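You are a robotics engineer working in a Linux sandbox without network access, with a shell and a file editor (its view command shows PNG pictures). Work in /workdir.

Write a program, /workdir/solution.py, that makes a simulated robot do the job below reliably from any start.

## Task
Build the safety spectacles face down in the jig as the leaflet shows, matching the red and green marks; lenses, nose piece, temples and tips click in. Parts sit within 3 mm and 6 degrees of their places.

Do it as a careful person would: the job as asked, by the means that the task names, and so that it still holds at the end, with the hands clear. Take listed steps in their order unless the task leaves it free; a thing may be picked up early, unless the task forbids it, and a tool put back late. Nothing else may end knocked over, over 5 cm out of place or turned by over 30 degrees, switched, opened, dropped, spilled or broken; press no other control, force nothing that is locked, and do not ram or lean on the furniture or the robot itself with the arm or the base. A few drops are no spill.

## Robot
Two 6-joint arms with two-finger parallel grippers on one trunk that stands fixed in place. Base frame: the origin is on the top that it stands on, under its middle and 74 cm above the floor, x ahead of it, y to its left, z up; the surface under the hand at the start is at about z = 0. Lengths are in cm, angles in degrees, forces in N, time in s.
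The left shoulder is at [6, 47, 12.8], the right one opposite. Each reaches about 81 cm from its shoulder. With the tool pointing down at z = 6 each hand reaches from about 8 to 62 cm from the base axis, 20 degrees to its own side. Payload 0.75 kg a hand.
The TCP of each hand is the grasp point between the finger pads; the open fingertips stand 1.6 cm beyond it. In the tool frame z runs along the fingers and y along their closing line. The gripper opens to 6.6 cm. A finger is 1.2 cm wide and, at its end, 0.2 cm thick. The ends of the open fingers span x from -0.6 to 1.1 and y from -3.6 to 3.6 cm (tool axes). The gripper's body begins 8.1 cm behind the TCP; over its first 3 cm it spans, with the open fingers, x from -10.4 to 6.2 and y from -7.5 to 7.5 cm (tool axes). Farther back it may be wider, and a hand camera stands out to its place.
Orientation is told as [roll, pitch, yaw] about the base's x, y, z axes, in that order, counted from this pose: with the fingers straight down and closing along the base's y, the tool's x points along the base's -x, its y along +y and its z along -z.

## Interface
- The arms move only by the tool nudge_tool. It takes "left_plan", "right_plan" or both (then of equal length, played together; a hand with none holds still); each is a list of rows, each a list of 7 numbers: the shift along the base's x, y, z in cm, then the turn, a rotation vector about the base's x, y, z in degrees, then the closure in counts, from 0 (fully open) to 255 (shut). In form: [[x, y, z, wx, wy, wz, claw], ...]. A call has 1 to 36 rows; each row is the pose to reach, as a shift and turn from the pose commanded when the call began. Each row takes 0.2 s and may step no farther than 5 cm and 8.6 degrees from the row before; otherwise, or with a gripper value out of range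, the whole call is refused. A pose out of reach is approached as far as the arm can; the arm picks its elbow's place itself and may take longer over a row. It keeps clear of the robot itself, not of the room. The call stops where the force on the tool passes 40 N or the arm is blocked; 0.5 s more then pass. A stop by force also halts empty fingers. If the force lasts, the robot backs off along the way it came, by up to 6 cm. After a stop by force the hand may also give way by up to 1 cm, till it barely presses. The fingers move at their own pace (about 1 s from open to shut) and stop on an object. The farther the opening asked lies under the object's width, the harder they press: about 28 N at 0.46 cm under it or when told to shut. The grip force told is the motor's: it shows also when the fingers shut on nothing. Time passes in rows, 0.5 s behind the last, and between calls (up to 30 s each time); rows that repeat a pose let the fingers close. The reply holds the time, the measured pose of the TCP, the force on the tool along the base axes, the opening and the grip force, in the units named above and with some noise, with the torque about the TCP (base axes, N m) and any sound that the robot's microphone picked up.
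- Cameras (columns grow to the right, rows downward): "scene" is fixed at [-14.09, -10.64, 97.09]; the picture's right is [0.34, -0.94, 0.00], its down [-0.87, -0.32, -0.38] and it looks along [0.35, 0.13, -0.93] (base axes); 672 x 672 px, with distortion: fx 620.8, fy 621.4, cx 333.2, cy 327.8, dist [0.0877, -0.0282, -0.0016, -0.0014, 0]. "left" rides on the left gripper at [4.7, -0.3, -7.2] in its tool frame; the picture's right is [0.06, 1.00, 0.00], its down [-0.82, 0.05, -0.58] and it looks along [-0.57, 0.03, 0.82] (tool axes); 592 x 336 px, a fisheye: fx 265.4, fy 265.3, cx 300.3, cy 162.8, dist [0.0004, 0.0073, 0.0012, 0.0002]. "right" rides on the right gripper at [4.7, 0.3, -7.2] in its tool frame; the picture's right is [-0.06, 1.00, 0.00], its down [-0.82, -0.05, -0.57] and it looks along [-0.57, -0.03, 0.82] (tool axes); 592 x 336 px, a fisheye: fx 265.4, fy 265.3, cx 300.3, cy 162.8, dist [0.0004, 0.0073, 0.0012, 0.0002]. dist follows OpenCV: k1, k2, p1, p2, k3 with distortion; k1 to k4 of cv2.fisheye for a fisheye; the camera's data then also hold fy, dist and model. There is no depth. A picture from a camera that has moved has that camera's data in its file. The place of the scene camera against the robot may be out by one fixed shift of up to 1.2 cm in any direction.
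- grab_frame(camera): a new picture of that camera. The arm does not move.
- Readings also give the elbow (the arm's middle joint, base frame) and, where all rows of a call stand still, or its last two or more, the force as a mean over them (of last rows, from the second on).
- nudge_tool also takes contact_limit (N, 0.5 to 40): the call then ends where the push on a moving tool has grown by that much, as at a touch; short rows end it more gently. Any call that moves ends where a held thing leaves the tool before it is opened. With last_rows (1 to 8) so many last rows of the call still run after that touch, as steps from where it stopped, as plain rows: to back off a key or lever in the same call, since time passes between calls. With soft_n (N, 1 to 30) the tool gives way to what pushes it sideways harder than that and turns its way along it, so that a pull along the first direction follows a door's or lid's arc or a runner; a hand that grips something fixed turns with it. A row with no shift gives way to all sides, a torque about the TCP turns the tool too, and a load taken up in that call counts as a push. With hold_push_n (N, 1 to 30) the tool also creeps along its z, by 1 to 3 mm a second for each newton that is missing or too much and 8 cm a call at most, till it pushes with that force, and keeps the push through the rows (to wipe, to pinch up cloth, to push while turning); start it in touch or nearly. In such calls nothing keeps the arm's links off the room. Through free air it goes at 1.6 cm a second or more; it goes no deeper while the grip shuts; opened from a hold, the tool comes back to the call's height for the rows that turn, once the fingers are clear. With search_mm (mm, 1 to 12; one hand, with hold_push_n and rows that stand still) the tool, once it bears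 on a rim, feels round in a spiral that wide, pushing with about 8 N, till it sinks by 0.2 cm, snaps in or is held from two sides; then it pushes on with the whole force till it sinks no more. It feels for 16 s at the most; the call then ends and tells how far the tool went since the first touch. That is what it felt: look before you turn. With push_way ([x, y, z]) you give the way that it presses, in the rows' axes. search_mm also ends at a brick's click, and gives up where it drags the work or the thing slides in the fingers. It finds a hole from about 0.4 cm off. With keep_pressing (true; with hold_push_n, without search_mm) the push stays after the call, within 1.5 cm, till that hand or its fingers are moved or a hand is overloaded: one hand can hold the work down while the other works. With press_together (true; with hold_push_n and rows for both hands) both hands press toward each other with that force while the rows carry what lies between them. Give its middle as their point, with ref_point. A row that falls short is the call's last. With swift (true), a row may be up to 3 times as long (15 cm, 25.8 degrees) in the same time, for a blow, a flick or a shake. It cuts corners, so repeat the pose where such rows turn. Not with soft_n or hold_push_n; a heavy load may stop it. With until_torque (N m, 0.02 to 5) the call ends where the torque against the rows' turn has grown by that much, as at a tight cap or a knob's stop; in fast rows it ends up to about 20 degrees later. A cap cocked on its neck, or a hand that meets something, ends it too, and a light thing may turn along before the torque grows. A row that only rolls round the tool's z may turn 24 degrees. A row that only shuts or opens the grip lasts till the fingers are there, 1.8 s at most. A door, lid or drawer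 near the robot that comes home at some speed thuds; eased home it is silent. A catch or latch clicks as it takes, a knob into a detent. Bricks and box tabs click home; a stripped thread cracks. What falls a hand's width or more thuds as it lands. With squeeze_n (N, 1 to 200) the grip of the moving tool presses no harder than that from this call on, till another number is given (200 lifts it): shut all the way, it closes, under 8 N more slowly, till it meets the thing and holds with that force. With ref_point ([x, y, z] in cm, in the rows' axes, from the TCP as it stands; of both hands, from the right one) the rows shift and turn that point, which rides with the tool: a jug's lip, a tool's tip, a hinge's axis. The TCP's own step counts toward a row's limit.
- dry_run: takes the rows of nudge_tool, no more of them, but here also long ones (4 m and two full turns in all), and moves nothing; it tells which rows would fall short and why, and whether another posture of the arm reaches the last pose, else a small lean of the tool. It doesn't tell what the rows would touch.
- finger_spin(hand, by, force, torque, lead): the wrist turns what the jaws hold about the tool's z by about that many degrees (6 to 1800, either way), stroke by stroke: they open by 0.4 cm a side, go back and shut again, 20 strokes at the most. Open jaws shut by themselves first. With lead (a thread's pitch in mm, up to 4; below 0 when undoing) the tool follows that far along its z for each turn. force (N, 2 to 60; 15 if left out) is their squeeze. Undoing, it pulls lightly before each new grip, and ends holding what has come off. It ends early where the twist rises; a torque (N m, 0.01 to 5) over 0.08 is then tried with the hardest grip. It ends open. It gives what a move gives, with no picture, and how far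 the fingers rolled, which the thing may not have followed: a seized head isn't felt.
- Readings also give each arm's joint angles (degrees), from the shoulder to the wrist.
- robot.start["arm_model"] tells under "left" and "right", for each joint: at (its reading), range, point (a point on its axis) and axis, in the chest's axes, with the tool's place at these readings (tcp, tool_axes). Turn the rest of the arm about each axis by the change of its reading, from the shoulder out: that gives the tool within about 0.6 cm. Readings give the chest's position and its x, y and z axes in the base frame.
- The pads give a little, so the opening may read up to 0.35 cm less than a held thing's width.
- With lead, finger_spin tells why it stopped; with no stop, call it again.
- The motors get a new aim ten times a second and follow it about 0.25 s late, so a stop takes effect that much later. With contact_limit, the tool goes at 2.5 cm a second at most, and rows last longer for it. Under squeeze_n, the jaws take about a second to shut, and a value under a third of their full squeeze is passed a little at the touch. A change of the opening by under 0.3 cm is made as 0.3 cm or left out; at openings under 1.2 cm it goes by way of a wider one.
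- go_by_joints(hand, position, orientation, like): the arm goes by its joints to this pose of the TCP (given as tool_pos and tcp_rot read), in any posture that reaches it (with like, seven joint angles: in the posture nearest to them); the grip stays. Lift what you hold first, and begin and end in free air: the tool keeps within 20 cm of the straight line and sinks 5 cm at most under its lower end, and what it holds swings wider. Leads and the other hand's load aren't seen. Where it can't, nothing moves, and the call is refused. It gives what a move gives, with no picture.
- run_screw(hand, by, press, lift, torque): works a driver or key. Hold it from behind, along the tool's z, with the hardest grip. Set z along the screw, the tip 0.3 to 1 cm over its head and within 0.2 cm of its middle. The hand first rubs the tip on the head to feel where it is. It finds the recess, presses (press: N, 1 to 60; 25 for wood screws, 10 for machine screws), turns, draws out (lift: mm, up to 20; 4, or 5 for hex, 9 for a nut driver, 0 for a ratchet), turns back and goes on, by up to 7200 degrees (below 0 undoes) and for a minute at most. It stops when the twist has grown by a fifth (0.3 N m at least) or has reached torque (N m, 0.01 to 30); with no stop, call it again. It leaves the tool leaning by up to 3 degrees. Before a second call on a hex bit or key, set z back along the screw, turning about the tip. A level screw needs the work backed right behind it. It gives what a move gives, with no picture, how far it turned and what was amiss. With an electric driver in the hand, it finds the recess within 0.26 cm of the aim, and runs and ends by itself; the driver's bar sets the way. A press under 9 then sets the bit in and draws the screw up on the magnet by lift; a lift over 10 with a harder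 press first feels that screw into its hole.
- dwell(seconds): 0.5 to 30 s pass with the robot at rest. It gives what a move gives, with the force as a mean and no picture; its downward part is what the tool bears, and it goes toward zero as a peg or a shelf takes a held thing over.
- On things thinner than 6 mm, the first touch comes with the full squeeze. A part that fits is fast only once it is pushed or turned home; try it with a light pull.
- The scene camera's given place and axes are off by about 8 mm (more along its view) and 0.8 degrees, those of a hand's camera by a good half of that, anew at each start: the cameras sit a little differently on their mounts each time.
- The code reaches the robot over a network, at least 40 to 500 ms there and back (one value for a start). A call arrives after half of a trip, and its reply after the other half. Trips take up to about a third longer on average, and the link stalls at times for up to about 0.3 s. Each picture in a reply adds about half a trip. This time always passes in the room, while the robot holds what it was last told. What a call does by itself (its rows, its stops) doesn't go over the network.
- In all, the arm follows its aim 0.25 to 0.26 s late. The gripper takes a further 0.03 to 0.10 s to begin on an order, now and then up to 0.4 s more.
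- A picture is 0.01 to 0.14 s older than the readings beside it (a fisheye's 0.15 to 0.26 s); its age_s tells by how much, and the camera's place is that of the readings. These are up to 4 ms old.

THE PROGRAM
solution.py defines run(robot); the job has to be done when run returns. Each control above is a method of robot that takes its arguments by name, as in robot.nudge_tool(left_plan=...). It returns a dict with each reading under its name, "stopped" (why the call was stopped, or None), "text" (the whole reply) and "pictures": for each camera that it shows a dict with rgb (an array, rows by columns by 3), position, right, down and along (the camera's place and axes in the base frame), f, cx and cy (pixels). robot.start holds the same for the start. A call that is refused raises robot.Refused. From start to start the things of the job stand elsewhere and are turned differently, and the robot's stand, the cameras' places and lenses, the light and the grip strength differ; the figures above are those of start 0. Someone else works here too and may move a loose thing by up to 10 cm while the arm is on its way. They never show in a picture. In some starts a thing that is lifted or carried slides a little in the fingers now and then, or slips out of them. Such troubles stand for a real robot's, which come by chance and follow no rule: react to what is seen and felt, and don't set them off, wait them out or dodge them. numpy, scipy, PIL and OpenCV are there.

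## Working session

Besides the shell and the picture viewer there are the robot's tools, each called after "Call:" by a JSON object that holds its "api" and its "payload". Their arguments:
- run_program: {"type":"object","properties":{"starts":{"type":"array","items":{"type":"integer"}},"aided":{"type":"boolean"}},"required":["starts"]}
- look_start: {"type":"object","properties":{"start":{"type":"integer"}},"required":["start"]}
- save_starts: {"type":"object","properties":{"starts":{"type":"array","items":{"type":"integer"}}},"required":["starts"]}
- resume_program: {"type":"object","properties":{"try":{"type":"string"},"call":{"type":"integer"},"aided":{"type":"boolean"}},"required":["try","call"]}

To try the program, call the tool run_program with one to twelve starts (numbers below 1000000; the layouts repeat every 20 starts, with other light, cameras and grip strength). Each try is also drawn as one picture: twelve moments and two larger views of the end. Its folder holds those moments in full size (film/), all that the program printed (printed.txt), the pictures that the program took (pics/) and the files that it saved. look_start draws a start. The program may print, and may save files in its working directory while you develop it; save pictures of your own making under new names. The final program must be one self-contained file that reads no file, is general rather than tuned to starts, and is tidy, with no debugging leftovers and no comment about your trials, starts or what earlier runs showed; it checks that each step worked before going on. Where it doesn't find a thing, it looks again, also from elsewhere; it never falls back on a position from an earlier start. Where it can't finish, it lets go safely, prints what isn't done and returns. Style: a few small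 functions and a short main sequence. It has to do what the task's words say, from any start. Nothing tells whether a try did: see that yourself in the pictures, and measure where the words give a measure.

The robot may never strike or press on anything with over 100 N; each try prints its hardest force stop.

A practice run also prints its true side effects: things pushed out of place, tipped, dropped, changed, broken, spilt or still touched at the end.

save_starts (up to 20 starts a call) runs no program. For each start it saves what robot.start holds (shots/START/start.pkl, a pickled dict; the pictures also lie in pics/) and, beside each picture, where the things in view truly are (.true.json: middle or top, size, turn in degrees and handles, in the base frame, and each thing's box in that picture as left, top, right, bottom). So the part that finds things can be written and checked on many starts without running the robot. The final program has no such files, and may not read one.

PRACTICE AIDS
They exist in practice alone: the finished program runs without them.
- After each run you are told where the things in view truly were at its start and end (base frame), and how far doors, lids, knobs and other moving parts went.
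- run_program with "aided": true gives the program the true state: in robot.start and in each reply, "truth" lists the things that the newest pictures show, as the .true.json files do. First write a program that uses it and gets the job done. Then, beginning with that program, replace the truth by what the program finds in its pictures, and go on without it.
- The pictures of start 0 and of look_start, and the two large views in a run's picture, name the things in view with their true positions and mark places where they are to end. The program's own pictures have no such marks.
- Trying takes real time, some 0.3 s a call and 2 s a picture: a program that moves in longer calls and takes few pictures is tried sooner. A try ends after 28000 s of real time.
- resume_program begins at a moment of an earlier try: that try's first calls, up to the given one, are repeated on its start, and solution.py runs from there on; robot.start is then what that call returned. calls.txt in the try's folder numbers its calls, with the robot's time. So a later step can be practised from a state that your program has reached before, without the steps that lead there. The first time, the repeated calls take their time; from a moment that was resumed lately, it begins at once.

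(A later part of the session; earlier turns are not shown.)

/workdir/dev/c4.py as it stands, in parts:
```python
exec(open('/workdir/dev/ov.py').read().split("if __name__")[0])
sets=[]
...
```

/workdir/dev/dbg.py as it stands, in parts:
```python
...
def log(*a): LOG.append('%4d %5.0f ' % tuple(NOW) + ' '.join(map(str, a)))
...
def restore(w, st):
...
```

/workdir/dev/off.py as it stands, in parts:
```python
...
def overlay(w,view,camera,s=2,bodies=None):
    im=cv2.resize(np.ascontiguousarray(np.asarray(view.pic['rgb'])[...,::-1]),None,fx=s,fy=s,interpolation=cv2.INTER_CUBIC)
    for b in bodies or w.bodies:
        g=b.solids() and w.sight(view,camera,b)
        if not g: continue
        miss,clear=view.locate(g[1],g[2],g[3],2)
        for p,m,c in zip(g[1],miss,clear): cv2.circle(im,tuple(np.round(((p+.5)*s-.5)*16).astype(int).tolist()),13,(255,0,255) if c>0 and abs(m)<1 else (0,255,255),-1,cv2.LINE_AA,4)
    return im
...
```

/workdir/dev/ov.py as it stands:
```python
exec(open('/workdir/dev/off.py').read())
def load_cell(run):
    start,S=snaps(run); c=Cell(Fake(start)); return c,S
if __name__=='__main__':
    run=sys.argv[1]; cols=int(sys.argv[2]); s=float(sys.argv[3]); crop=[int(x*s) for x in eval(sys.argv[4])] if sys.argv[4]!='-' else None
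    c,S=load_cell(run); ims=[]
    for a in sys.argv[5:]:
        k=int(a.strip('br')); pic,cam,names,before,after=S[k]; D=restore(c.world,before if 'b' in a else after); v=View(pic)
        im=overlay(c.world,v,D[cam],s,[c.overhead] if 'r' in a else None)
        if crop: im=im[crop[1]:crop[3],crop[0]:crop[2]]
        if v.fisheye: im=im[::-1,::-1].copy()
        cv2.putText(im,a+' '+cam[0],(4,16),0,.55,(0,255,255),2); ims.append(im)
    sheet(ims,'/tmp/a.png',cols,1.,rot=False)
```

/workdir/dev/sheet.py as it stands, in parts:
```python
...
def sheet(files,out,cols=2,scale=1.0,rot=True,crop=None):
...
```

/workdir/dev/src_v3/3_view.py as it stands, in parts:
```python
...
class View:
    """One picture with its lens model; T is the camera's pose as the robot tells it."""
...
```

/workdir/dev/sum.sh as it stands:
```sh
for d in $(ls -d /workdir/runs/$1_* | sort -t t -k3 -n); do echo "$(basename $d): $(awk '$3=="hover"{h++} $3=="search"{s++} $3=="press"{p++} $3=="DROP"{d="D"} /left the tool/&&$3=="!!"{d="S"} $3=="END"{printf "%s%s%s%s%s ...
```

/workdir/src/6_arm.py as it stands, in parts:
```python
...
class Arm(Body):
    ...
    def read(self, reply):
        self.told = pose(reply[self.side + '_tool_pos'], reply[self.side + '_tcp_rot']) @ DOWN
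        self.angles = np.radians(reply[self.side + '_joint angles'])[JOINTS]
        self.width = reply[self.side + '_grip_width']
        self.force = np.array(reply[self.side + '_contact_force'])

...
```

```bash
cd /workdir; sh dev/sum.sh 031; grep -n -E "MARK|examine|recognise|TROUBLE|DROP|face|look" runs/031_start21/log.txt | sed -n 1,140p | cut -c1-190
```

```text
031_start21: fra+@90 redlen-D@151 redlen-@257 redlen-@365 grelen-@490 grelen-@613 nospie-D@792 nospie+@894 gretem+s1@990 redtem+@1115 greshi+@1222 redshi+2@1364 redtip-D@1432 redtip-3@1615 redtip-S@1622 redtip-8@2065 redtip-8@2418 fra-@2479 fra-@2694 fra-@2884 
031_start22: fra+@104 redlen+@280 grelen-S@336 grelen-@504 grelen-@665 nospie+s1@787 gretem+@889 redtem+@988 greshi+@1125 redshi-@1148 redshi-D@1238 redshi-@1305 redshi-@1353 redshi-@1417 redtip-D@1508 redtip+2@1678 gretip-D@1752 gretip-@1834 gretip-@1854 gretip-@1935 gretip-@2004 gretip-@2038 
031_start23: fra+@109 redlen+5@401 grelen+@560 nospie-@675 nospie-@747 nospie-@762 nospie-@904 nospie+@1026 gretem+s1@1148 redtem+s1@1279 greshi-D@1341 greshi+@1451 redshi+@1586 redtip-D@1650 redtip-@1768 redtip+2@1931 gretip-D@1988 gretip+@2153 
031_start24: fra+@89 redlen+@286 grelen-8@552 grelen+@653 nospie-@754 nospie+s1@882 gretem-D@934 gretem-@1210 gretem-@1467 redtem+@1551 redshi+@1657 redtip-D@1710 fra+@1737 redtip-@1785 redtip-@1801 redtip-@1847 redtip-@1868 
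031_start25: fra+@88 redlen+2@261 grelen+@387 nospie+s1@533 gretem+s1@627 redtem+@725 greshi-D@780 greshi-S@865 greshi-@1240 greshi-@2039 redshi+@2135 redtip-D@2234 redtip-@2308 redtip-@2362 redtip-@2439 redtip+4@2614 gretip-D@2691 gretip-@2745 gretip-@2856 gretip+2@2998 
031_start26: fra+@114 redlen+@296 grelen-D@358 grelen-@533 grelen-@704 nospie-@825 nospie-@916 nospie+@1033 gretem-D@1105 gretem+s1@1193 redtem+s1@1332 greshi+@1462 redshi+2@1640 redtip+@1805 gretip-D@1902 gretip+@2084 
031_start27: fra+@85 redlen+@250 grelen+@386 nospie-@595 nospie-@848 gretem+@937 redtem+s1@1049 greshi+@1165 redshi-D@1213 redshi-@1292 redshi-@1299 redshi-@1511 redshi-@1511 redtip+3@1683 gretip-D@1726 gretip-@1813 gretip+3@1975 
031_start28: fra+@131 redlen+@316 grelen+@478 nospie+@636 gretem+s1@742 redtem-D@809 redtem-@1099 redtem-@1371 greshi-D@1419 greshi+@1597 gretip-D@1646 gretip-@1694 gretip-@1713 gretip-@1818 gretip+@1971 
031_start32: fra-D@49 fra+@161 redlen+@320 grelen+@475 nospie+s1@717 gretem+@844 redtem-D@892 redtem-@1100 redtem-@1306 greshi+@1438 gretip+@1556 
031_start35: fra+2@119 redlen+@262 grelen+@389 nospie+s1@526 gretem+s1@631 redtem-D@680 redtem-@889 redtem-@1081 greshi+@1193 gretip+@1297 
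031_start39: fra+@107 redlen-S@177 redlen-@246 redlen+@349 grelen+@516 nospie+s1@658 gretem-D@707 gretem-@803 gretem-@863 gretem-@926 gretem-@1001 redtem+s1@1082 redshi+@1207 redtip-D@1273 redtip-@1393 redtip-@1455 redtip-@1504 redtip-@1610 redtip-@1615 redtip+5@1871 
031_start40: fra+@104 redlen+2@308 grelen+2@486 nospie+s1@634 gretem+@754 redtem-D@812 redtem-@871 redtem-@906 redtem-@982 redtem-@1060 greshi+@1188 gretip+@1327 
2:   0     0    look 0 s 0.4s ben:0.96 
3:   0     0    look 1 l 0.4s lefhan:0.97 ben:0.99 
4:   0     0    look 2 r 0.4s righan:0.99 ben:0.97 
5:   0     0    look 3 s 0.2s lea:0.30 
6:   0     0    look 4 l 0.0s lea:0.72 
7:   0     0    look 5 r 0.0s lea:0.65 
8:   0     0 MARK fra0
9:   6    23    look 6 l 0.7s ben:0.95 fra:0.97  |fra moved [ 0.26 -0.07 -0.09  0.02 -0.07 -0.36]
10:   9    26    look 7 l 0.4s ben:0.90 fra:0.92  |fra moved [ 0.11 -0.07  0.04  0.06  0.09  0.48]
12:  20    35    look 8 l 0.7s ben:0.96 fra:0.92  |fra moved [-0.01 -0.09  0.07 -0.19  0.85 -0.19]
14:  25    57   face r True far 22 az -140 el 22
15:  30    60    look 9 l 0.5s ben:1.00 fra:0.92  |fra moved [ 0.   -0.   -0.01  0.02  0.03 -0.01]
16:  31    60    look 10 r 0.6s ben:0.87 fra:0.84  |fra moved [ 0.65 -0.14  0.01  0.23 -0.2  -0.76]
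19:  41    69    look 11 l 0.5s ben:1.00 fra:0.90  |fra moved [ 0.   -0.   -0.    0.08  0.05 -0.03]
20:  42    69    look 12 r 0.4s ben:0.90 fra:0.91  |fra moved [ 0.   -0.01 -0.03 -0.07 -0.21  0.01]
25:  61    84    look 13 l 0.4s ben:1.00 fra:0.95  |fra moved [-0.   -0.   -0.    1.02  0.14  0.2 ]
26:  62    84    look 14 r 0.4s ben:0.85 fra:0.92  |fra moved [ 0.02  0.02 -0.01 -0.06 -0.01  0.03]
27:  67    90    look 15 l 0.4s ben:1.00 fra:0.97  |fra moved [0.04 0.05 0.34 0.31 0.55 0.02]
28:  68    90    look 16 r 0.4s ben:0.86 fra:0.95  |fra moved [ 0.01 -0.01 -0.01 -0.2   0.03  0.03]
31:  68    90 MARK redlen0
32:  74   116   face l True far 19 az 121 el 71
33:  75   116    look 17 l 0.5s ben:1.00 
34:  77   123   face l True far 18 az 159 el 39
35:  78   123    look 18 l 0.5s ben:0.83 fra:0.97 
36:  78   123   recognise [36.73 37.37  2.58 -1.17 -3.91 -3.02] 0.97 redlen [ 5.96 26.31 -0.72 -0.01  0.   -0.06] (err [-0.06  0.21  0.06] tilt 0 yaw -90.0 z 2.8)
37:  78   123    look 19 l 0.0s redlen:1.00 
38:  78   123   examine True redlen [ 5.87 26.14 -0.8  -0.72 -1.21 -1.03] (err [-0.15  0.04 -0.02] tilt 0 yaw -90.0 z 2.8) [36.55 37.63  2.53]
39:  82   136    look 20 l 0.7s ben:0.96 fra:0.98 redlen:0.95  |redlen moved [ 0.02 -0.06  0.05 -0.56  0.32 -0.96]
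40:  85   138    look 21 l 0.6s ben:0.96 fra:0.94 redlen:0.94  |redlen moved [-0.09  0.05 -0.07  0.26  0.33  0.68]
42:  94   146    look 22 l 0.7s ben:0.97 fra:0.97 redlen:0.80 redtip:0.08  |redlen moved [-0.01 -0.1   0.31 -0.5   0.59  0.26] |fra moved [ 0.08 -0.08  0.56 -0.29  0.04  0.07]
44:  95   149 DROP redlen [ 6.75 25.72  7.42]
45:  96   151 TROUBLE red lens dropped on purpose
48: 100   156 MARK redlen1
49: 102   161   face l True far 19 az 80 el 68
50: 103   161    look 23 l 0.4s ben:0.94 fra:0.96 
51: 103   161   examine False redlen [ 6.88 21.95  4.19 -0.91 -1.36 -0.47] (err [-1.58 -0.45  6.17] tilt 0 yaw -70.0 z 1.6) [37.96 33.11  3.  ]
52: 106   168    look 24 s 0.1s ben:0.95 
53: 107   172   face l True far 28 az 141 el 67
54: 108   172    look 25 l 0.5s ben:0.95 
55: 109   177   face l True far 28 az 117 el 69
56: 110   177    look 26 l 0.6s ben:0.97 fra:0.97 
57: 112   187   face l True far 28 az 121 el 68
58: 113   187    look 27 l 0.4s ben:0.97 fra:0.99 
59: 114   192   face l True far 27 az 98 el 69
60: 115   192    look 28 l 0.5s ben:0.99 fra:0.90 
61: 117   202   face l True far 29 az 39 el 69
62: 118   202    look 29 l 0.4s ben:0.90 fra:0.98 
63: 120   210   face l True far 28 az 23 el 68
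64: 121   210    look 30 l 0.1s ben:0.98 
65: 125   228   face r True far 28 az -121 el 68
66: 126   228    look 31 r 0.4s ben:0.97 greshi:0.55 redshi:0.37 
67: 127   234   face r True far 27 az -141 el 70
68: 128   234    look 32 r 0.5s ben:0.95 fra:0.96 greshi:0.58 redshi:0.36 
69: 129   239   face r True far 28 az -120 el 69
70: 130   239    look 33 r 0.5s ben:0.95 fra:0.96 redshi:0.39 
71: 132   248   face r True far 28 az 163 el 68
72: 133   248    look 34 r 0.2s ben:0.99 
73: 134   253   face r True far 28 az 179 el 70
74: 135   253    look 35 r 0.4s ben:0.94 redshi:0.57 
75: 136   257   face r True far 28 az -163 el 83
76: 137   257    look 36 r 0.4s ben:0.98 
77: 137   257 TROUBLE red lens it is nowhere to be seen
80: 137   257 MARK redlen2
81: 140   270   face l True far 19 az 141 el 67
82: 141   270    look 37 l 0.5s ben:0.93 
83: 141   270   examine False redlen [ 6.88 21.97  4.2  -0.86 -1.34 -0.48] (err [-1.59 -0.43  6.18] tilt 0 yaw -70.0 z 1.6) [38.01 32.98  3.  ]
84: 143   274    look 38 s 0.1s ben:0.95 
85: 144   278   face l True far 29 az 141 el 67
86: 145   278    look 39 l 0.4s ben:0.96 fra:1.00 
87: 146   284   face l True far 28 az 115 el 69
88: 147   284    look 40 l 0.5s ben:0.96 fra:0.98 
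89: 149   293   face l True far 28 az 121 el 68
90: 150   293    look 41 l 0.5s ben:0.96 fra:1.00 
91: 151   298   face l True far 27 az 99 el 69
92: 152   298    look 42 l 0.5s ben:0.98 fra:0.88 
93: 155   308   face l True far 28 az 42 el 68
94: 156   308    look 43 l 0.5s ben:0.91 fra:0.97 
95: 158   317   face l True far 28 az 23 el 68
96: 159   317    look 44 l 0.2s ben:1.00 
97: 163   335   face r True far 28 az -118 el 68
98: 164   335    look 45 r 0.5s ben:0.97 redshi:0.44 
99: 165   341   face r True far 28 az -142 el 69
100: 166   341    look 46 r 0.6s ben:0.96 fra:0.95 redshi:0.41 
101: 167   346   face r True far 28 az -121 el 69
102: 168   346    look 47 r 0.6s ben:0.96 fra:0.96 redshi:0.52 
103: 170   356   face r True far 29 az 162 el 68
104: 171   356    look 48 r 0.2s ben:0.99 
105: 172   361   face r True far 28 az 179 el 69
106: 173   361    look 49 r 0.4s ben:0.95 fra:1.00 redshi:0.58 
107: 174   365   face r True far 28 az -164 el 83
108: 175   365    look 50 r 0.5s ben:0.98 
109: 175   365 TROUBLE red lens it is nowhere to be seen
112: 175   365 MARK grelen0
113: 178   379   face l True far 18 az 141 el 66
114: 179   379    look 51 l 0.5s ben:0.87 fra:1.00 
115: 181   389   face l True far 18 az 78 el 40
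116: 182   389    look 52 l 0.6s ben:0.90 fra:0.97 gretem:0.00 redtip:0.20 
117: 182   389   examine False grelen [ 5.95 23.74 -0.73 -0.04  0.   -0.02] (err [ 0.23 -2.17  0.46] tilt 23 yaw -102.0 z 2.4) [37.1  27.27  2.5 ]
118: 185   398    look 53 s 0.1s ben:0.95 
119: 186   403   face l True far 28 az 142 el 68
120: 187   403    look 54 l 0.5s ben:0.95 fra:1.00 
121: 188   408   face l True far 28 az 118 el 70
122: 189   408    look 55 l 0.5s ben:0.97 fra:0.97 
123: 191   418   face l True far 28 az 120 el 67
124: 192   418    look 56 l 0.5s ben:0.97 fra:0.99 
125: 193   423   face l True far 27 az 98 el 69
126: 194   423    look 57 l 0.5s ben:0.98 fra:0.90 
127: 197   433   face l True far 28 az 42 el 68
128: 198   433    look 58 l 0.5s ben:0.90 fra:0.98 
129: 200   442   face l True far 28 az 22 el 68
130: 201   442    look 59 l 0.1s ben:0.98 
131: 205   460   face r True far 28 az -119 el 68
132: 206   460    look 60 r 0.5s ben:0.97 redshi:0.47 
133: 207   466   face r True far 28 az -141 el 69
134: 208   466    look 61 r 0.5s ben:0.96 fra:0.95 redshi:0.39 
135: 209   471   face r True far 28 az -120 el 69
136: 210   471    look 62 r 0.5s ben:0.95 fra:0.96 redshi:0.51 
137: 212   480   face r True far 28 az 161 el 68
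138: 213   480    look 63 r 0.2s ben:0.98 
139: 214   486   face r True far 28 az 179 el 69
140: 215   486    look 64 r 0.4s ben:0.94 fra:1.00 redshi:0.57 
141: 216   490   face r True far 28 az -160 el 83
142: 217   490    look 65 r 0.5s ben:0.98 
143: 217   490 TROUBLE green lens it is nowhere to be seen
146: 217   490 MARK grelen1
147: 220   503   face l True far 18 az 141 el 66
148: 221   503    look 66 l 0.5s ben:0.86 fra:1.00 
149: 223   513   face l True far 18 az 78 el 40
150: 224   513    look 67 l 0.7s ben:0.87 fra:0.97 gretem:0.44 
151: 224   513   examine False grelen [ 5.95 23.74 -0.73 -0.05  0.   -0.02] (err [ 0.23 -2.17  0.46] tilt 23 yaw -102.0 z 2.4) [37.1  27.24  2.47]
152: 227   522    look 68 s 0.1s ben:0.95 
153: 228   526   face l True far 29 az 142 el 68
154: 229   526    look 69 l 0.5s ben:0.96 fra:1.00 
155: 230   532   face l True far 28 az 118 el 69
156: 231   532    look 70 l 0.6s ben:0.96 fra:0.97 
157: 233   542   face l True far 28 az 120 el 68
158: 234   542    look 71 l 0.5s ben:0.96 fra:0.99 
159: 235   546   face l True far 27 az 97 el 69
160: 236   546    look 72 l 0.5s ben:0.98 fra:0.92 
161: 238   556   face l True far 29 az 39 el 69
```

```bash
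cd /workdir; python dev/ov.py 031_start21 3 1 - 17r 18r 23r 51r 52r 25r; cp /tmp/a.png /tmp/a1.png
```

```text
(no output)
```

View /tmp/a1.png

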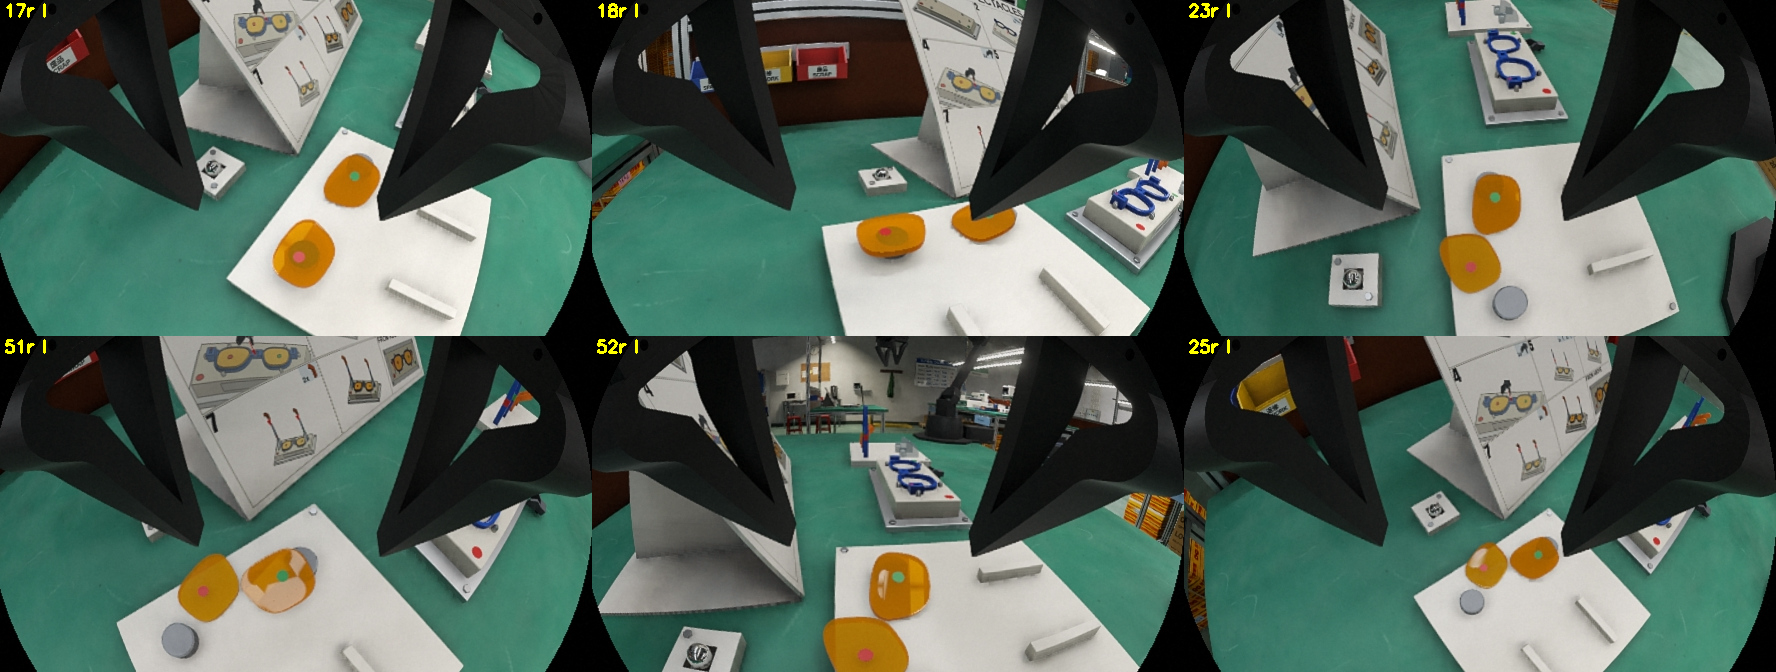

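```bash
cd /workdir; cat > dev/seg.sh <<'E'
# seg.sh RUN FROM TO : log between two marks, without plain far looks
awk -v a="$2" -v b="$3" '$3=="MARK"&&$4==a{p=1} $3=="MARK"&&$4==b{p=0} p' /workdir/runs/$1/log.txt | grep -v -E "${4:-far 2[789]|far 3}" | cut -c1-${5:-200}
E
sh dev/seg.sh 031_start26 grelen1 grelen2 | head -30; echo; sh dev/seg.sh 031_start22 grelen0 grelen2 | head -40
```

```text
 184   364 MARK grelen1
 188   377   face l True far 18 az 18 el 68
 189   377    look 38 l 0.7s ben:0.89 fra:0.92 
 189   377   examine False grelen [  6.21  21.85   5.21 -34.13  -6.45  -1.23] (err [-3.36  1.59  7.21] tilt 180 yaw -105.0 z 1.6) [27.83 10.28  3.  ]
 192   389    look 39 s 0.1s ben:0.97 
 195   399    look 40 l 0.6s ben:0.94 fra:0.94 
 197   405    look 41 l 0.5s ben:0.94 fra:0.93 
 200   415    look 42 l 0.6s ben:0.91 fra:0.93 
 203   425    look 43 l 0.5s ben:0.98 fra:0.93 
 207   440    look 44 r 0.4s ben:0.94 fra:0.94 
 211   453    look 45 l 0.5s ben:1.00 fra:0.00 
 215   467    look 46 r 0.1s ben:0.89 fra:1.00 
 220   486    look 47 l 0.6s ben:0.89 
 225   507    look 48 r 0.4s ben:0.98 fra:0.93 
 228   517    look 49 r 0.5s ben:0.89 fra:0.65 greshi:0.47 redshi:0.40 
 230   524    look 50 r 0.0s  
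 233   533    look 51 r 0.5s ben:0.99 greshi:0.38 
 233   533 TROUBLE green lens it is nowhere to be seen
 233   533 END grelen False [  6.15  21.81   5.13 -34.12  -6.05  -0.9 ] (err [-3.27  1.49  7.17] tilt 180 yaw -105.0 z 1.6) frame [-0.06  0.04 -0.01  0.44  0.73  0.  ] (err [ 0.34  0.14 -0.06] tilt 0 
 233   533   recover grelen [  6.15  21.81   5.13 -34.12  -6.05  -0.9 ] (err [-3.27  1.49  7.17] tilt 180 yaw -105.0 z 1.6)

 182   280 MARK grelen0
 184   287   face l True far 19 az 97 el 71
 185   287    look 32 l 0.5s ben:0.95 fra:0.91 
 187   295   face l True far 19 az 121 el 39
 188   295    look 33 l 0.6s ben:0.98 
 188   295   recognise [ 37.09  19.01   2.22 -22.03  -6.64  -5.43] 0.96 grelen [ 6.13 23.72 -0.72  0.   -0.09 -0.18] (err [-0.12 -1.79  0.25] tilt 27 yaw -98.0 z 2.6)
 188   295    look 34 l 0.0s grelen:0.69 
 188   295   examine True grelen [  6.46  25.05  -0.95 -24.89  -1.01  -5.83] (err [ 0.2  -0.34  0.02] tilt 27 yaw -98.0 z 2.6) [37.03 17.28  2.53]
 192   306    look 35 l 0.7s ben:0.70 fra:0.80 grelen:0.91 gretip:0.18  |grelen moved [-0.37  0.25  0.11 -1.92  1.    0.28]
 195   309    look 36 l 0.7s ben:0.61 fra:0.75 grelen:0.77 gretip:0.29  |grelen moved [-0.02 -0.    0.    0.03 -1.18 -0.03]
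 201   316    go True 6 [ 0.08 -0.02 -0.02 -0.04  0.4  -0.15] [ 2. -2. -4.]
 206   320    look 37 l 0.7s ben:0.91 fra:0.98 grelen:0.88 gretip:0.27  |grelen moved [ 0.01 -0.15  0.17 -0.18 -1.04 -1.48] |fra moved [ 0.11  0.06  0.08  0.21 -0.31 -0.3 ]
 206   320   take grelen [  6.3   25.54   2.59 -26.71  -2.52  -6.16] (err [-0.16  0.05 -0.04] tilt 26 yaw -98.0 z 6.2) inhand [ 0.22  0.02  0.01  0.56  0.61 -1.84] grip left direct w3.89 open 5.3 [ -0
 209   336    !! None stopped in row 14 (left hand): the held thing left the tool; the commanded pose is now the measured one
 209   336 TROUBLE green lens it slipped out of the fingers
 209   336 END grelen False [ 0.24 -0.16  4.33 -0.42 -1.56 -1.17] (err [1.78 1.79 3.62] tilt 178 yaw -25.0 z 4.3) frame [-0.07 -0.02  0.03  0.01  0.09  0.17] (err [ 0.16  0.24 -0.03] tilt 0 yaw -90.0 
 213   340   recover grelen [ 0.23 -0.17  4.32 -0.52 -1.47 -1.2 ] (err [2.56 2.08 4.11] tilt 164 yaw -29.0 z 3.8)
 213   340 MARK grelen1
 219   364   face r True far 18 az -122 el 68
 220   364    look 38 r 0.5s ben:0.90 fra:0.74 
 220   364   examine False grelen [ 0.23 -0.15  4.33 -0.51 -1.48 -1.22] (err [2.56 2.1  4.11] tilt 164 yaw -29.0 z 3.8) [31.32 -6.63  3.  ]
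 223   375    look 39 s 0.1s ben:0.86 
 226   383    look 40 r 0.5s ben:0.90 fra:0.61 redlen:0.27 greshi:0.08 redshi:0.21 
 228   389    look 41 r 0.4s ben:0.94 fra:0.37 redtem:0.57 
 234   408    look 42 l 0.6s ben:0.96 fra:0.87 
 236   412    look 43 l 0.5s ben:0.96 fra:1.00 
 240   428    look 44 r 0.5s ben:0.94 fra:0.52 redshi:0.20 
 245   448    look 45 l 0.6s ben:0.98 fra:0.93 
 249   461    look 46 r 0.6s ben:0.96 greshi:0.51 redshi:0.33 
 251   467    look 47 r 0.6s ben:0.96 fra:0.00 greshi:0.28 redshi:0.26 
 254   476    look 48 r 0.5s ben:1.00 redshi:0.09 
 258   488    look 49 l 0.5s ben:0.98 
 260   494    look 50 l 0.4s ben:0.96 fra:0.91 
 263   504    look 51 l 0.6s ben:0.98 fra:0.95 redlen:0.31 
 263   504 TROUBLE green lens it is nowhere to be seen
 263   504 END grelen False [ 0.23 -0.21  4.34 -0.52 -1.52 -1.23] (err [2.57 2.04 4.12] tilt 164 yaw -29.0 z 3.8) frame [-0.06 -0.04  0.03  0.01  0.1   0.19] (err [ 0.1   0.31 -0.05] tilt 0 yaw -90.0 
 263   504   recover grelen [ 0.23 -0.21  4.34 -0.52 -1.52 -1.23] (err [2.57 2.04 4.12] tilt 164 yaw -29.0 z 3.8)
```

```bash
cd /workdir; python dev/ov.py 031_start26 3 1 - 38r 40r 41r; cp /tmp/a.png /tmp/a1.png; python dev/ov.py 031_start22 3 1 - 38r 40r 41r; python -c "
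import cv2,numpy as np
cv2.imwrite('/tmp/a1.png',np.vstack([cv2.imread('/tmp/a1.png'),cv2.imread('/tmp/a.png')]))"
```

```text
(no output)
```

View /tmp/a1.png

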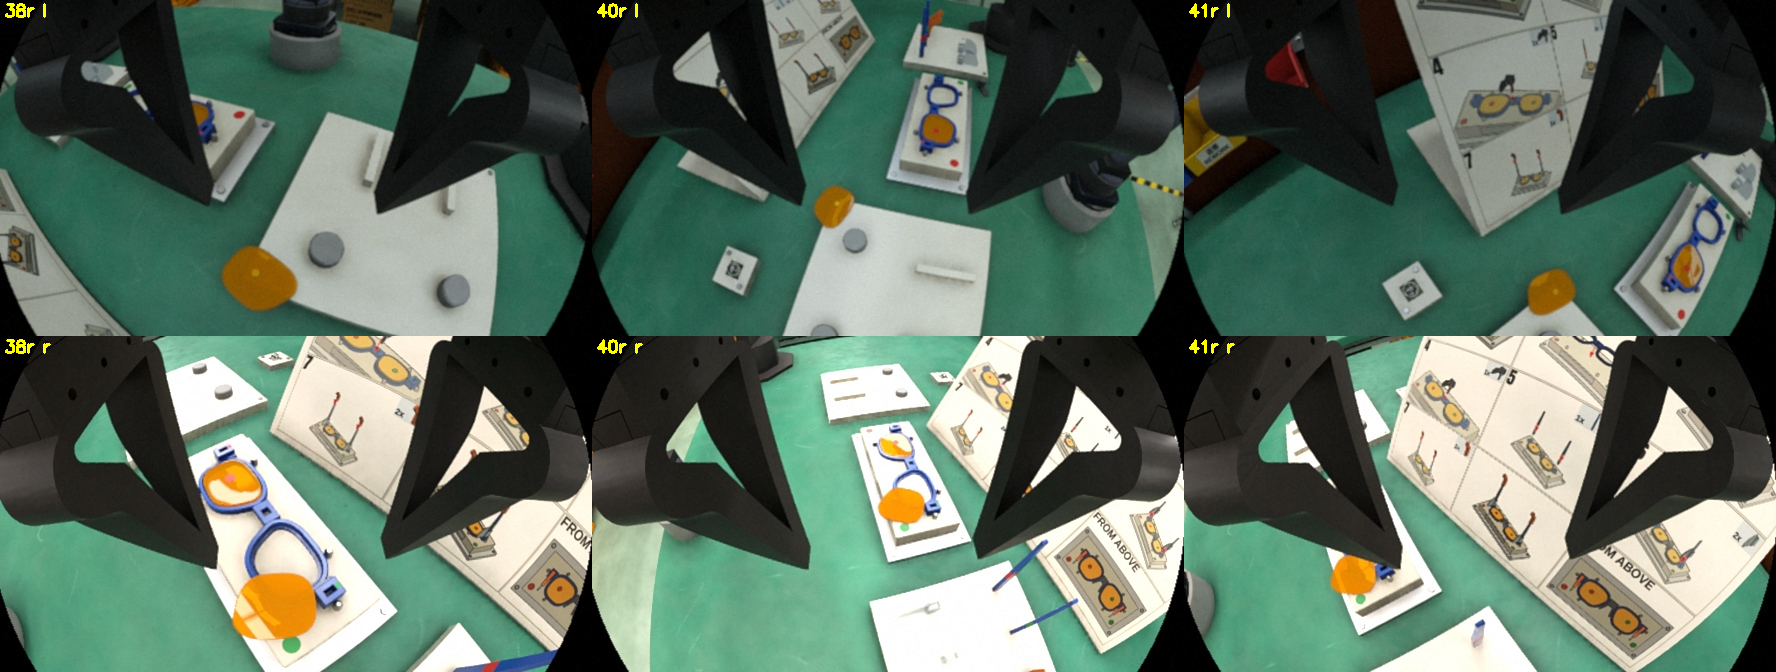

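```bash
cd /workdir; sh dev/seg.sh 031_start27 nospie0 nospie1 "far 2[789]|look" 170| head -24; for s in 24:gretem 32:redtem 35:redtem 28:redtem; do echo "== $s"; sh dev/seg.sh 031_start${s%:*} ${s#*:}1 ${s#*:}2 "far 2[789]|look.*ben|face" 170 | head -14; done
```

```text
 236   386 MARK nospie0
 243   412   face l True far 16 az 120 el 65
 246   422   face l True far 16 az 18 el 67
 247   422   recognise [  36.58    1.05    0.79 -127.3   -37.1   -84.51] 0.66 nospie [ -3.85 -30.08  -2.22   0.01  -0.13   0.03] (err [ -9.66 -24.88   0.84] tilt 38 yaw -
 247   422   examine False nospie [   4.79   -6.03   -2.29 -127.15  -37.11  -84.56] (err [ 0.19 -0.22 -0.41] tilt 38 yaw -170.0 z 1.0) [36.92  1.89  0.5 ]
 274   520   face l True far 16 az 122 el 68
 277   529   face l True far 16 az 18 el 67
 278   529   recognise [  37.24    0.69    0.58   69.33  -38.12 -102.89] 0.67 nospie [   4.79   -6.03   -2.29 -127.15  -37.11  -84.55] (err [ 0.21 -0.21 -0.41] tilt 38 ya
 278   529   examine False nospie [   5.39   -6.39   -2.49   69.44  -38.1  -103.06] (err [ 0.35 -0.3  -0.31] tilt 38 yaw -170.0 z 1.0) [37.09  1.72  0.5 ]
 283   550   face l True far 16 az 100 el 69
 286   559   face l True far 16 az -0 el 68
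 287   559   recognise [ 37.2    0.87   0.59  37.42 -34.23 -85.57] 0.69 nospie [   5.39   -6.38   -2.49   69.45  -38.1  -103.02] (err [ 0.35 -0.3  -0.32] tilt 38 yaw -170
 287   559   examine False nospie [  5.39  -6.18  -2.49  37.39 -33.68 -85.87] (err [ 0.22 -0.05 -0.1 ] tilt 38 yaw -170.0 z 1.0) [36.38  1.57  0.58]
 298   595 TROUBLE nose piece it is nowhere to be seen
 298   595 END nospie False [  5.39  -6.18  -2.49  37.38 -33.68 -85.86] (err [ 0.22 -0.05 -0.1 ] tilt 38 yaw -170.0 z 1.0) frame [-0.08  0.06  0.04  0.01  0.14 -0.08] (er
 298   595   recover nospie [  5.39  -6.18  -2.49  37.38 -33.68 -85.86] (err [ 0.22 -0.05 -0.1 ] tilt 38 yaw -170.0 z 1.0)
== 24:gretem
 709   938 MARK gretem1
 717   965   examine False gretem [-0.11 -0.24  2.63 -1.07  0.33  0.01] (err [-7.73 -0.26  9.66] tilt 107 yaw -83.0 z 1.9) [26.88  4.52  3.  ]
 726   993   recognise [  31.85    6.75    7.03 -151.47   -7.13 -173.83] 0.25 gretem [-0.1  -0.24  2.63 -1.11  0.44 -0.01] (err [-7.72 -0.26  9.65] tilt 107 yaw -83.0 z 1
 726   993   examine False gretem [-0.1  -0.24  2.63 -1.11  0.44 -0.01] (err [-7.72 -0.26  9.65] tilt 107 yaw -83.0 z 1.9) [32.54  4.19  0.52]
 731  1010   recognise [ 34.33   4.02  -1.23  32.69 -31.52 151.83] 0.02 gretem [-0.09 -0.23  2.63 -1.11  0.46 -0.03] (err [-7.71 -0.25  9.65] tilt 107 yaw -83.0 z 1.9)
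 731  1010   examine False gretem [-0.09 -0.23  2.63 -1.11  0.46 -0.03] (err [-7.71 -0.25  9.65] tilt 107 yaw -83.0 z 1.9) [37.3   5.03  0.51]
 738  1033   recognise [  39.24    7.31   -3.07   47.89   64.77 -119.23] 0.28 gretem [-0.1  -0.24  2.63 -1.1   0.46 -0.03] (err [-7.71 -0.26  9.66] tilt 107 yaw -83.0 z 1
 738  1033   examine False gretem [-0.1  -0.24  2.63 -1.1   0.46 -0.03] (err [-7.71 -0.26  9.66] tilt 107 yaw -83.0 z 1.9) [36.34  4.36  0.48]
 744  1050   recognise [ 35.33   4.44   0.56 -14.18 -61.41  17.52] 0.16 gretem [-0.09 -0.23  2.63 -1.1   0.47 -0.03] (err [-7.71 -0.26  9.66] tilt 107 yaw -83.0 z 1.9)
 744  1050   examine False gretem [-0.09 -0.23  2.63 -1.1   0.47 -0.03] (err [-7.71 -0.26  9.66] tilt 107 yaw -83.0 z 1.9) [32.55  2.9   0.46]
 753  1069   recognise [  29.73    5.47    6.22 -152.21   12.98 -140.19] 0.19 gretem [-0.09 -0.24  2.63 -1.11  0.54 -0.03] (err [-7.71 -0.26  9.66] tilt 107 yaw -83.0 z 1
 753  1069   examine False gretem [-0.09 -0.24  2.63 -1.11  0.54 -0.03] (err [-7.71 -0.26  9.66] tilt 107 yaw -83.0 z 1.9) [31.93  3.57  0.55]
 759  1088   recognise [ 41.02   6.72   5.59 157.2   46.33  -9.47] 0.04 gretem [-0.1  -0.24  2.63 -1.11  0.52 -0.04] (err [-7.71 -0.26  9.65] tilt 107 yaw -83.0 z 1.9)
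 759  1088   examine False gretem [-0.1  -0.24  2.63 -1.11  0.52 -0.04] (err [-7.71 -0.26  9.65] tilt 107 yaw -83.0 z 1.9) [37.09  4.86  0.52]
== 32:redtem
 450   898 MARK redtem1
 453   905   examine False redtem [  4.17 -24.66   6.39   5.53  -0.31   1.14] (err [0.02 1.44 9.02] tilt 22 yaw -90.0 z 6.3) [ 26.06 -15.26   3.  ]
 458   922   examine False redtem [  4.17 -24.66   6.39   5.54  -0.3    1.14] (err [0.02 1.44 9.02] tilt 22 yaw -90.0 z 6.3) [ 29.25 -19.63   0.58]
 463   936   examine False redtem [  4.17 -24.65   6.39   5.54  -0.31   1.13] (err [0.03 1.45 9.02] tilt 22 yaw -90.0 z 6.3) [ 26.42 -16.28   2.01]
 467   944   examine False redtem [  4.17 -24.65   6.39   5.54  -0.31   1.13] (err [0.02 1.45 9.02] tilt 22 yaw -90.0 z 6.3) [ 23.16 -17.74   2.04]
 508  1100 TROUBLE red temple it is nowhere to be seen
 508  1100 END redtem False [  4.17 -24.64   6.39   5.55  -0.31   1.16] (err [0.03 1.46 9.01] tilt 22 yaw -90.0 z 6.3) frame [-0.02 -0.01  0.04 -0.01 -0.04  0.06] (err [-
 508  1100   recover redtem [  4.17 -24.64   6.39   5.55  -0.31   1.16] (err [0.03 1.46 9.01] tilt 22 yaw -90.0 z 6.3)
== 35:redtem
 451   684 MARK redtem1
 461   713   recognise [  35.61  -11.49   -1.21  -41.12  -16.33 -162.79] -0.20 redtem [  5.4  -25.18   5.54   3.38  -2.44   4.6 ] (err [-1.05  6.26 12.54] tilt 90 yaw -17
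 461   713   examine False redtem [  5.4  -25.18   5.54   3.38  -2.44   4.6 ] (err [-1.05  6.26 12.54] tilt 90 yaw -174.0 z 1.9) [ 36.88 -10.81   3.  ]
 466   730   examine False redtem [  5.4  -25.18   5.54   3.38  -2.45   4.61] (err [-1.04  6.26 12.54] tilt 90 yaw -174.0 z 1.9) [ 38.   -20.1    2.02]
 468   733   examine False redtem [  5.41 -25.18   5.54   3.38  -2.45   4.6 ] (err [-1.04  6.26 12.54] tilt 90 yaw -174.0 z 1.9) [ 37.4  -14.58   1.98]
 478   759   recognise [  36.01  -14.67    7.25 -162.64   -0.69  -86.74] 0.15 redtem [  5.41 -25.18   5.55   3.39  -2.49   4.62] (err [-1.03  6.27 12.55] tilt 90 yaw -174
 478   759   examine False redtem [  5.41 -25.18   5.55   3.39  -2.49   4.62] (err [-1.03  6.27 12.55] tilt 90 yaw -174.0 z 1.9) [ 37.43 -14.55   1.91]
 483   774   recognise [ 37.25 -16.62   3.76 151.31  58.33  74.21] 0.23 redtem [  5.41 -25.18   5.55   3.39  -2.49   4.61] (err [-1.02  6.27 12.56] tilt 90 yaw -174.0 z 1
 483   774   examine False redtem [  5.41 -25.18   5.55   3.39  -2.49   4.61] (err [-1.02  6.27 12.56] tilt 90 yaw -174.0 z 1.9) [ 38.1  -19.97   1.78]
 519   889 TROUBLE red temple it is nowhere to be seen
 519   889 END redtem False [  5.42 -25.18   5.55   3.38  -2.5    4.62] (err [-1.02  6.27 12.55] tilt 90 yaw -174.0 z 1.9) frame [ 0.01  0.03  0.06 -0.11  0.59 -0.53] (er
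 519   889   recover redtem [  5.42 -25.18   5.55   3.38  -2.5    4.62] (err [-1.02  6.27 12.55] tilt 90 yaw -174.0 z 1.9)
== 28:redtem
 449   814 MARK redtem1
 456   842   examine False redtem [-0.01 -0.08  2.18 -0.63  0.18  0.45] (err [-8.5   2.98 10.92] tilt 90 yaw -95.0 z 0.2) [31.9   4.05  3.  ]
 466   877   recognise [ 43.6    7.49   2.1  132.29  58.94  13.57] 0.28 redtem [-0.01 -0.08  2.18 -0.63  0.17  0.44] (err [-8.51  2.98 10.92] tilt 90 yaw -95.0 z 0.2)
 466   877   examine False redtem [-0.01 -0.08  2.18 -0.63  0.17  0.44] (err [-8.51  2.98 10.92] tilt 90 yaw -95.0 z 0.2) [41.4   3.18  0.4 ]
 472   896   recognise [  39.89    2.23    3.66 -141.41  -33.92 -157.94] 0.18 redtem [-0.   -0.08  2.18 -0.63  0.15  0.43] (err [-8.51  2.98 10.92] tilt 90 yaw -95.0 z 0.
 472   896   examine False redtem [-0.   -0.08  2.18 -0.63  0.15  0.43] (err [-8.51  2.98 10.92] tilt 90 yaw -95.0 z 0.2) [38.92 -1.76  0.4 ]
 483   927   recognise [  39.19    1.59    3.21 -148.62  -36.16 -136.63] 0.27 redtem [-0.   -0.08  2.18 -0.64  0.15  0.42] (err [-8.51  2.98 10.92] tilt 90 yaw -95.0 z 0.
 483   927   examine False redtem [-0.   -0.08  2.18 -0.64  0.15  0.42] (err [-8.51  2.98 10.92] tilt 90 yaw -95.0 z 0.2) [38.98 -1.51  0.48]
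 489   946   recognise [  43.28    7.1     1.57 -167.25  -65.72 -128.47] 0.44 redtem [-0.   -0.08  2.18 -0.64  0.15  0.42] (err [-8.51  2.98 10.92] tilt 90 yaw -95.0 z 0.
 489   946   examine False redtem [-0.   -0.08  2.18 -0.64  0.15  0.42] (err [-8.51  2.98 10.92] tilt 90 yaw -95.0 z 0.2) [41.41  3.39  0.49]
 503   996   recognise [  37.33   -4.51    4.66 -144.93   10.6   -41.13] -0.02 redtem [-0.   -0.09  2.18 -0.61  0.15  0.42] (err [-8.51  2.98 10.93] tilt 90 yaw -95.0 z 0
 503   996   examine False redtem [-0.   -0.09  2.18 -0.61  0.15  0.42] (err [-8.51  2.98 10.93] tilt 90 yaw -95.0 z 0.2) [39.   -2.    0.51]
 531  1099 TROUBLE red temple it is nowhere to be seen
 531  1099 END redtem False [-0.   -0.09  2.18 -0.61  0.15  0.42] (err [-8.51  2.98 10.92] tilt 90 yaw -95.0 z 0.2) frame [0.01 0.02 0.06 0.02 0.03 0.7 ] (err [-0.1  -0.0
```

```bash
cd /workdir; for s in 27:nospie0:nospie1 24:gretem1:gretem2 32:redtem1:redtem2 35:redtem1:redtem2 28:redtem1:redtem2; do IFS=: read a b c <<<"$s"; echo $a $(sh dev/seg.sh 031_start$a $b $c "xxx" | awk '$3=="look"{printf "%s%s ",$4,$5} $3=="recognise"{printf "| "}'); done
```

```text
27 47s 48l 49l | 50l 51r 52r 53r 54r 55r 56r 57l 58l 59l | 60l 61l 62l 63l | 64l 65l 66l 67l 68l
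24 130l 131s 132l 133l | 134l 135l | 136l 137l 138l | 139l 140l | 141l 142l 143l | 144l 145l | 146r 147l 148r 149r 150l 151l 152l 153r 154r 155r
32 86r 87s 88r 89r 90r 91r 92r 93r 94r 95r 96l 97r 98r 99l 100l 101l 102l 103l
35 78r 79r 80r | 81s 82r 83r 84r 85r 86r 87r | 88r 89r | 90l 91l 92r 93r 94r 95l 96r 97l 98l 99l
28 74l 75s 76l 77l | 78l 79l | 80l 81l 82l 83l | 84l 85l | 86r 87r 88r 89r | 90l 91r 92l 93l 94l 95r 96r 97r
```

```bash
cd /workdir; cat > dev/mv.py <<'E'
# mv.py cols scale RUN:k,k[r|b] ... : pictures from several runs
exec(open('/workdir/dev/ov.py').read().split("if __name__")[0])
cols=int(sys.argv[1]); s=float(sys.argv[2]); ims=[]
for a in sys.argv[3:]:
    run,ks=a.split(':'); c,S=load_cell(run)
    for k in ks.split(','):
        pic,cam,names,before,after=S[int(k.strip('br'))]; D=restore(c.world,before if 'b' in k else after); v=View(pic)
        im=overlay(c.world,v,D[cam],s,[c.overhead] if 'r' in k else None)
        im=im[::-1,::-1].copy() if v.fisheye else cv2.resize(im,(int(592*s),int(336*s)))
        cv2.putText(im,run[-2:]+':'+k+' '+cam[0],(4,16),0,.55,(0,255,255),2); ims.append(im)
sheet(ims,'/tmp/a.png',cols,1.,rot=False)
E
python dev/mv.py 3 1 031_start27:48r,49r,58r 031_start24:130r,132r,133r 031_start32:86r,88r,89r 031_start35:79r,80r 031_start28:78r
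```

```text
(no output)
```

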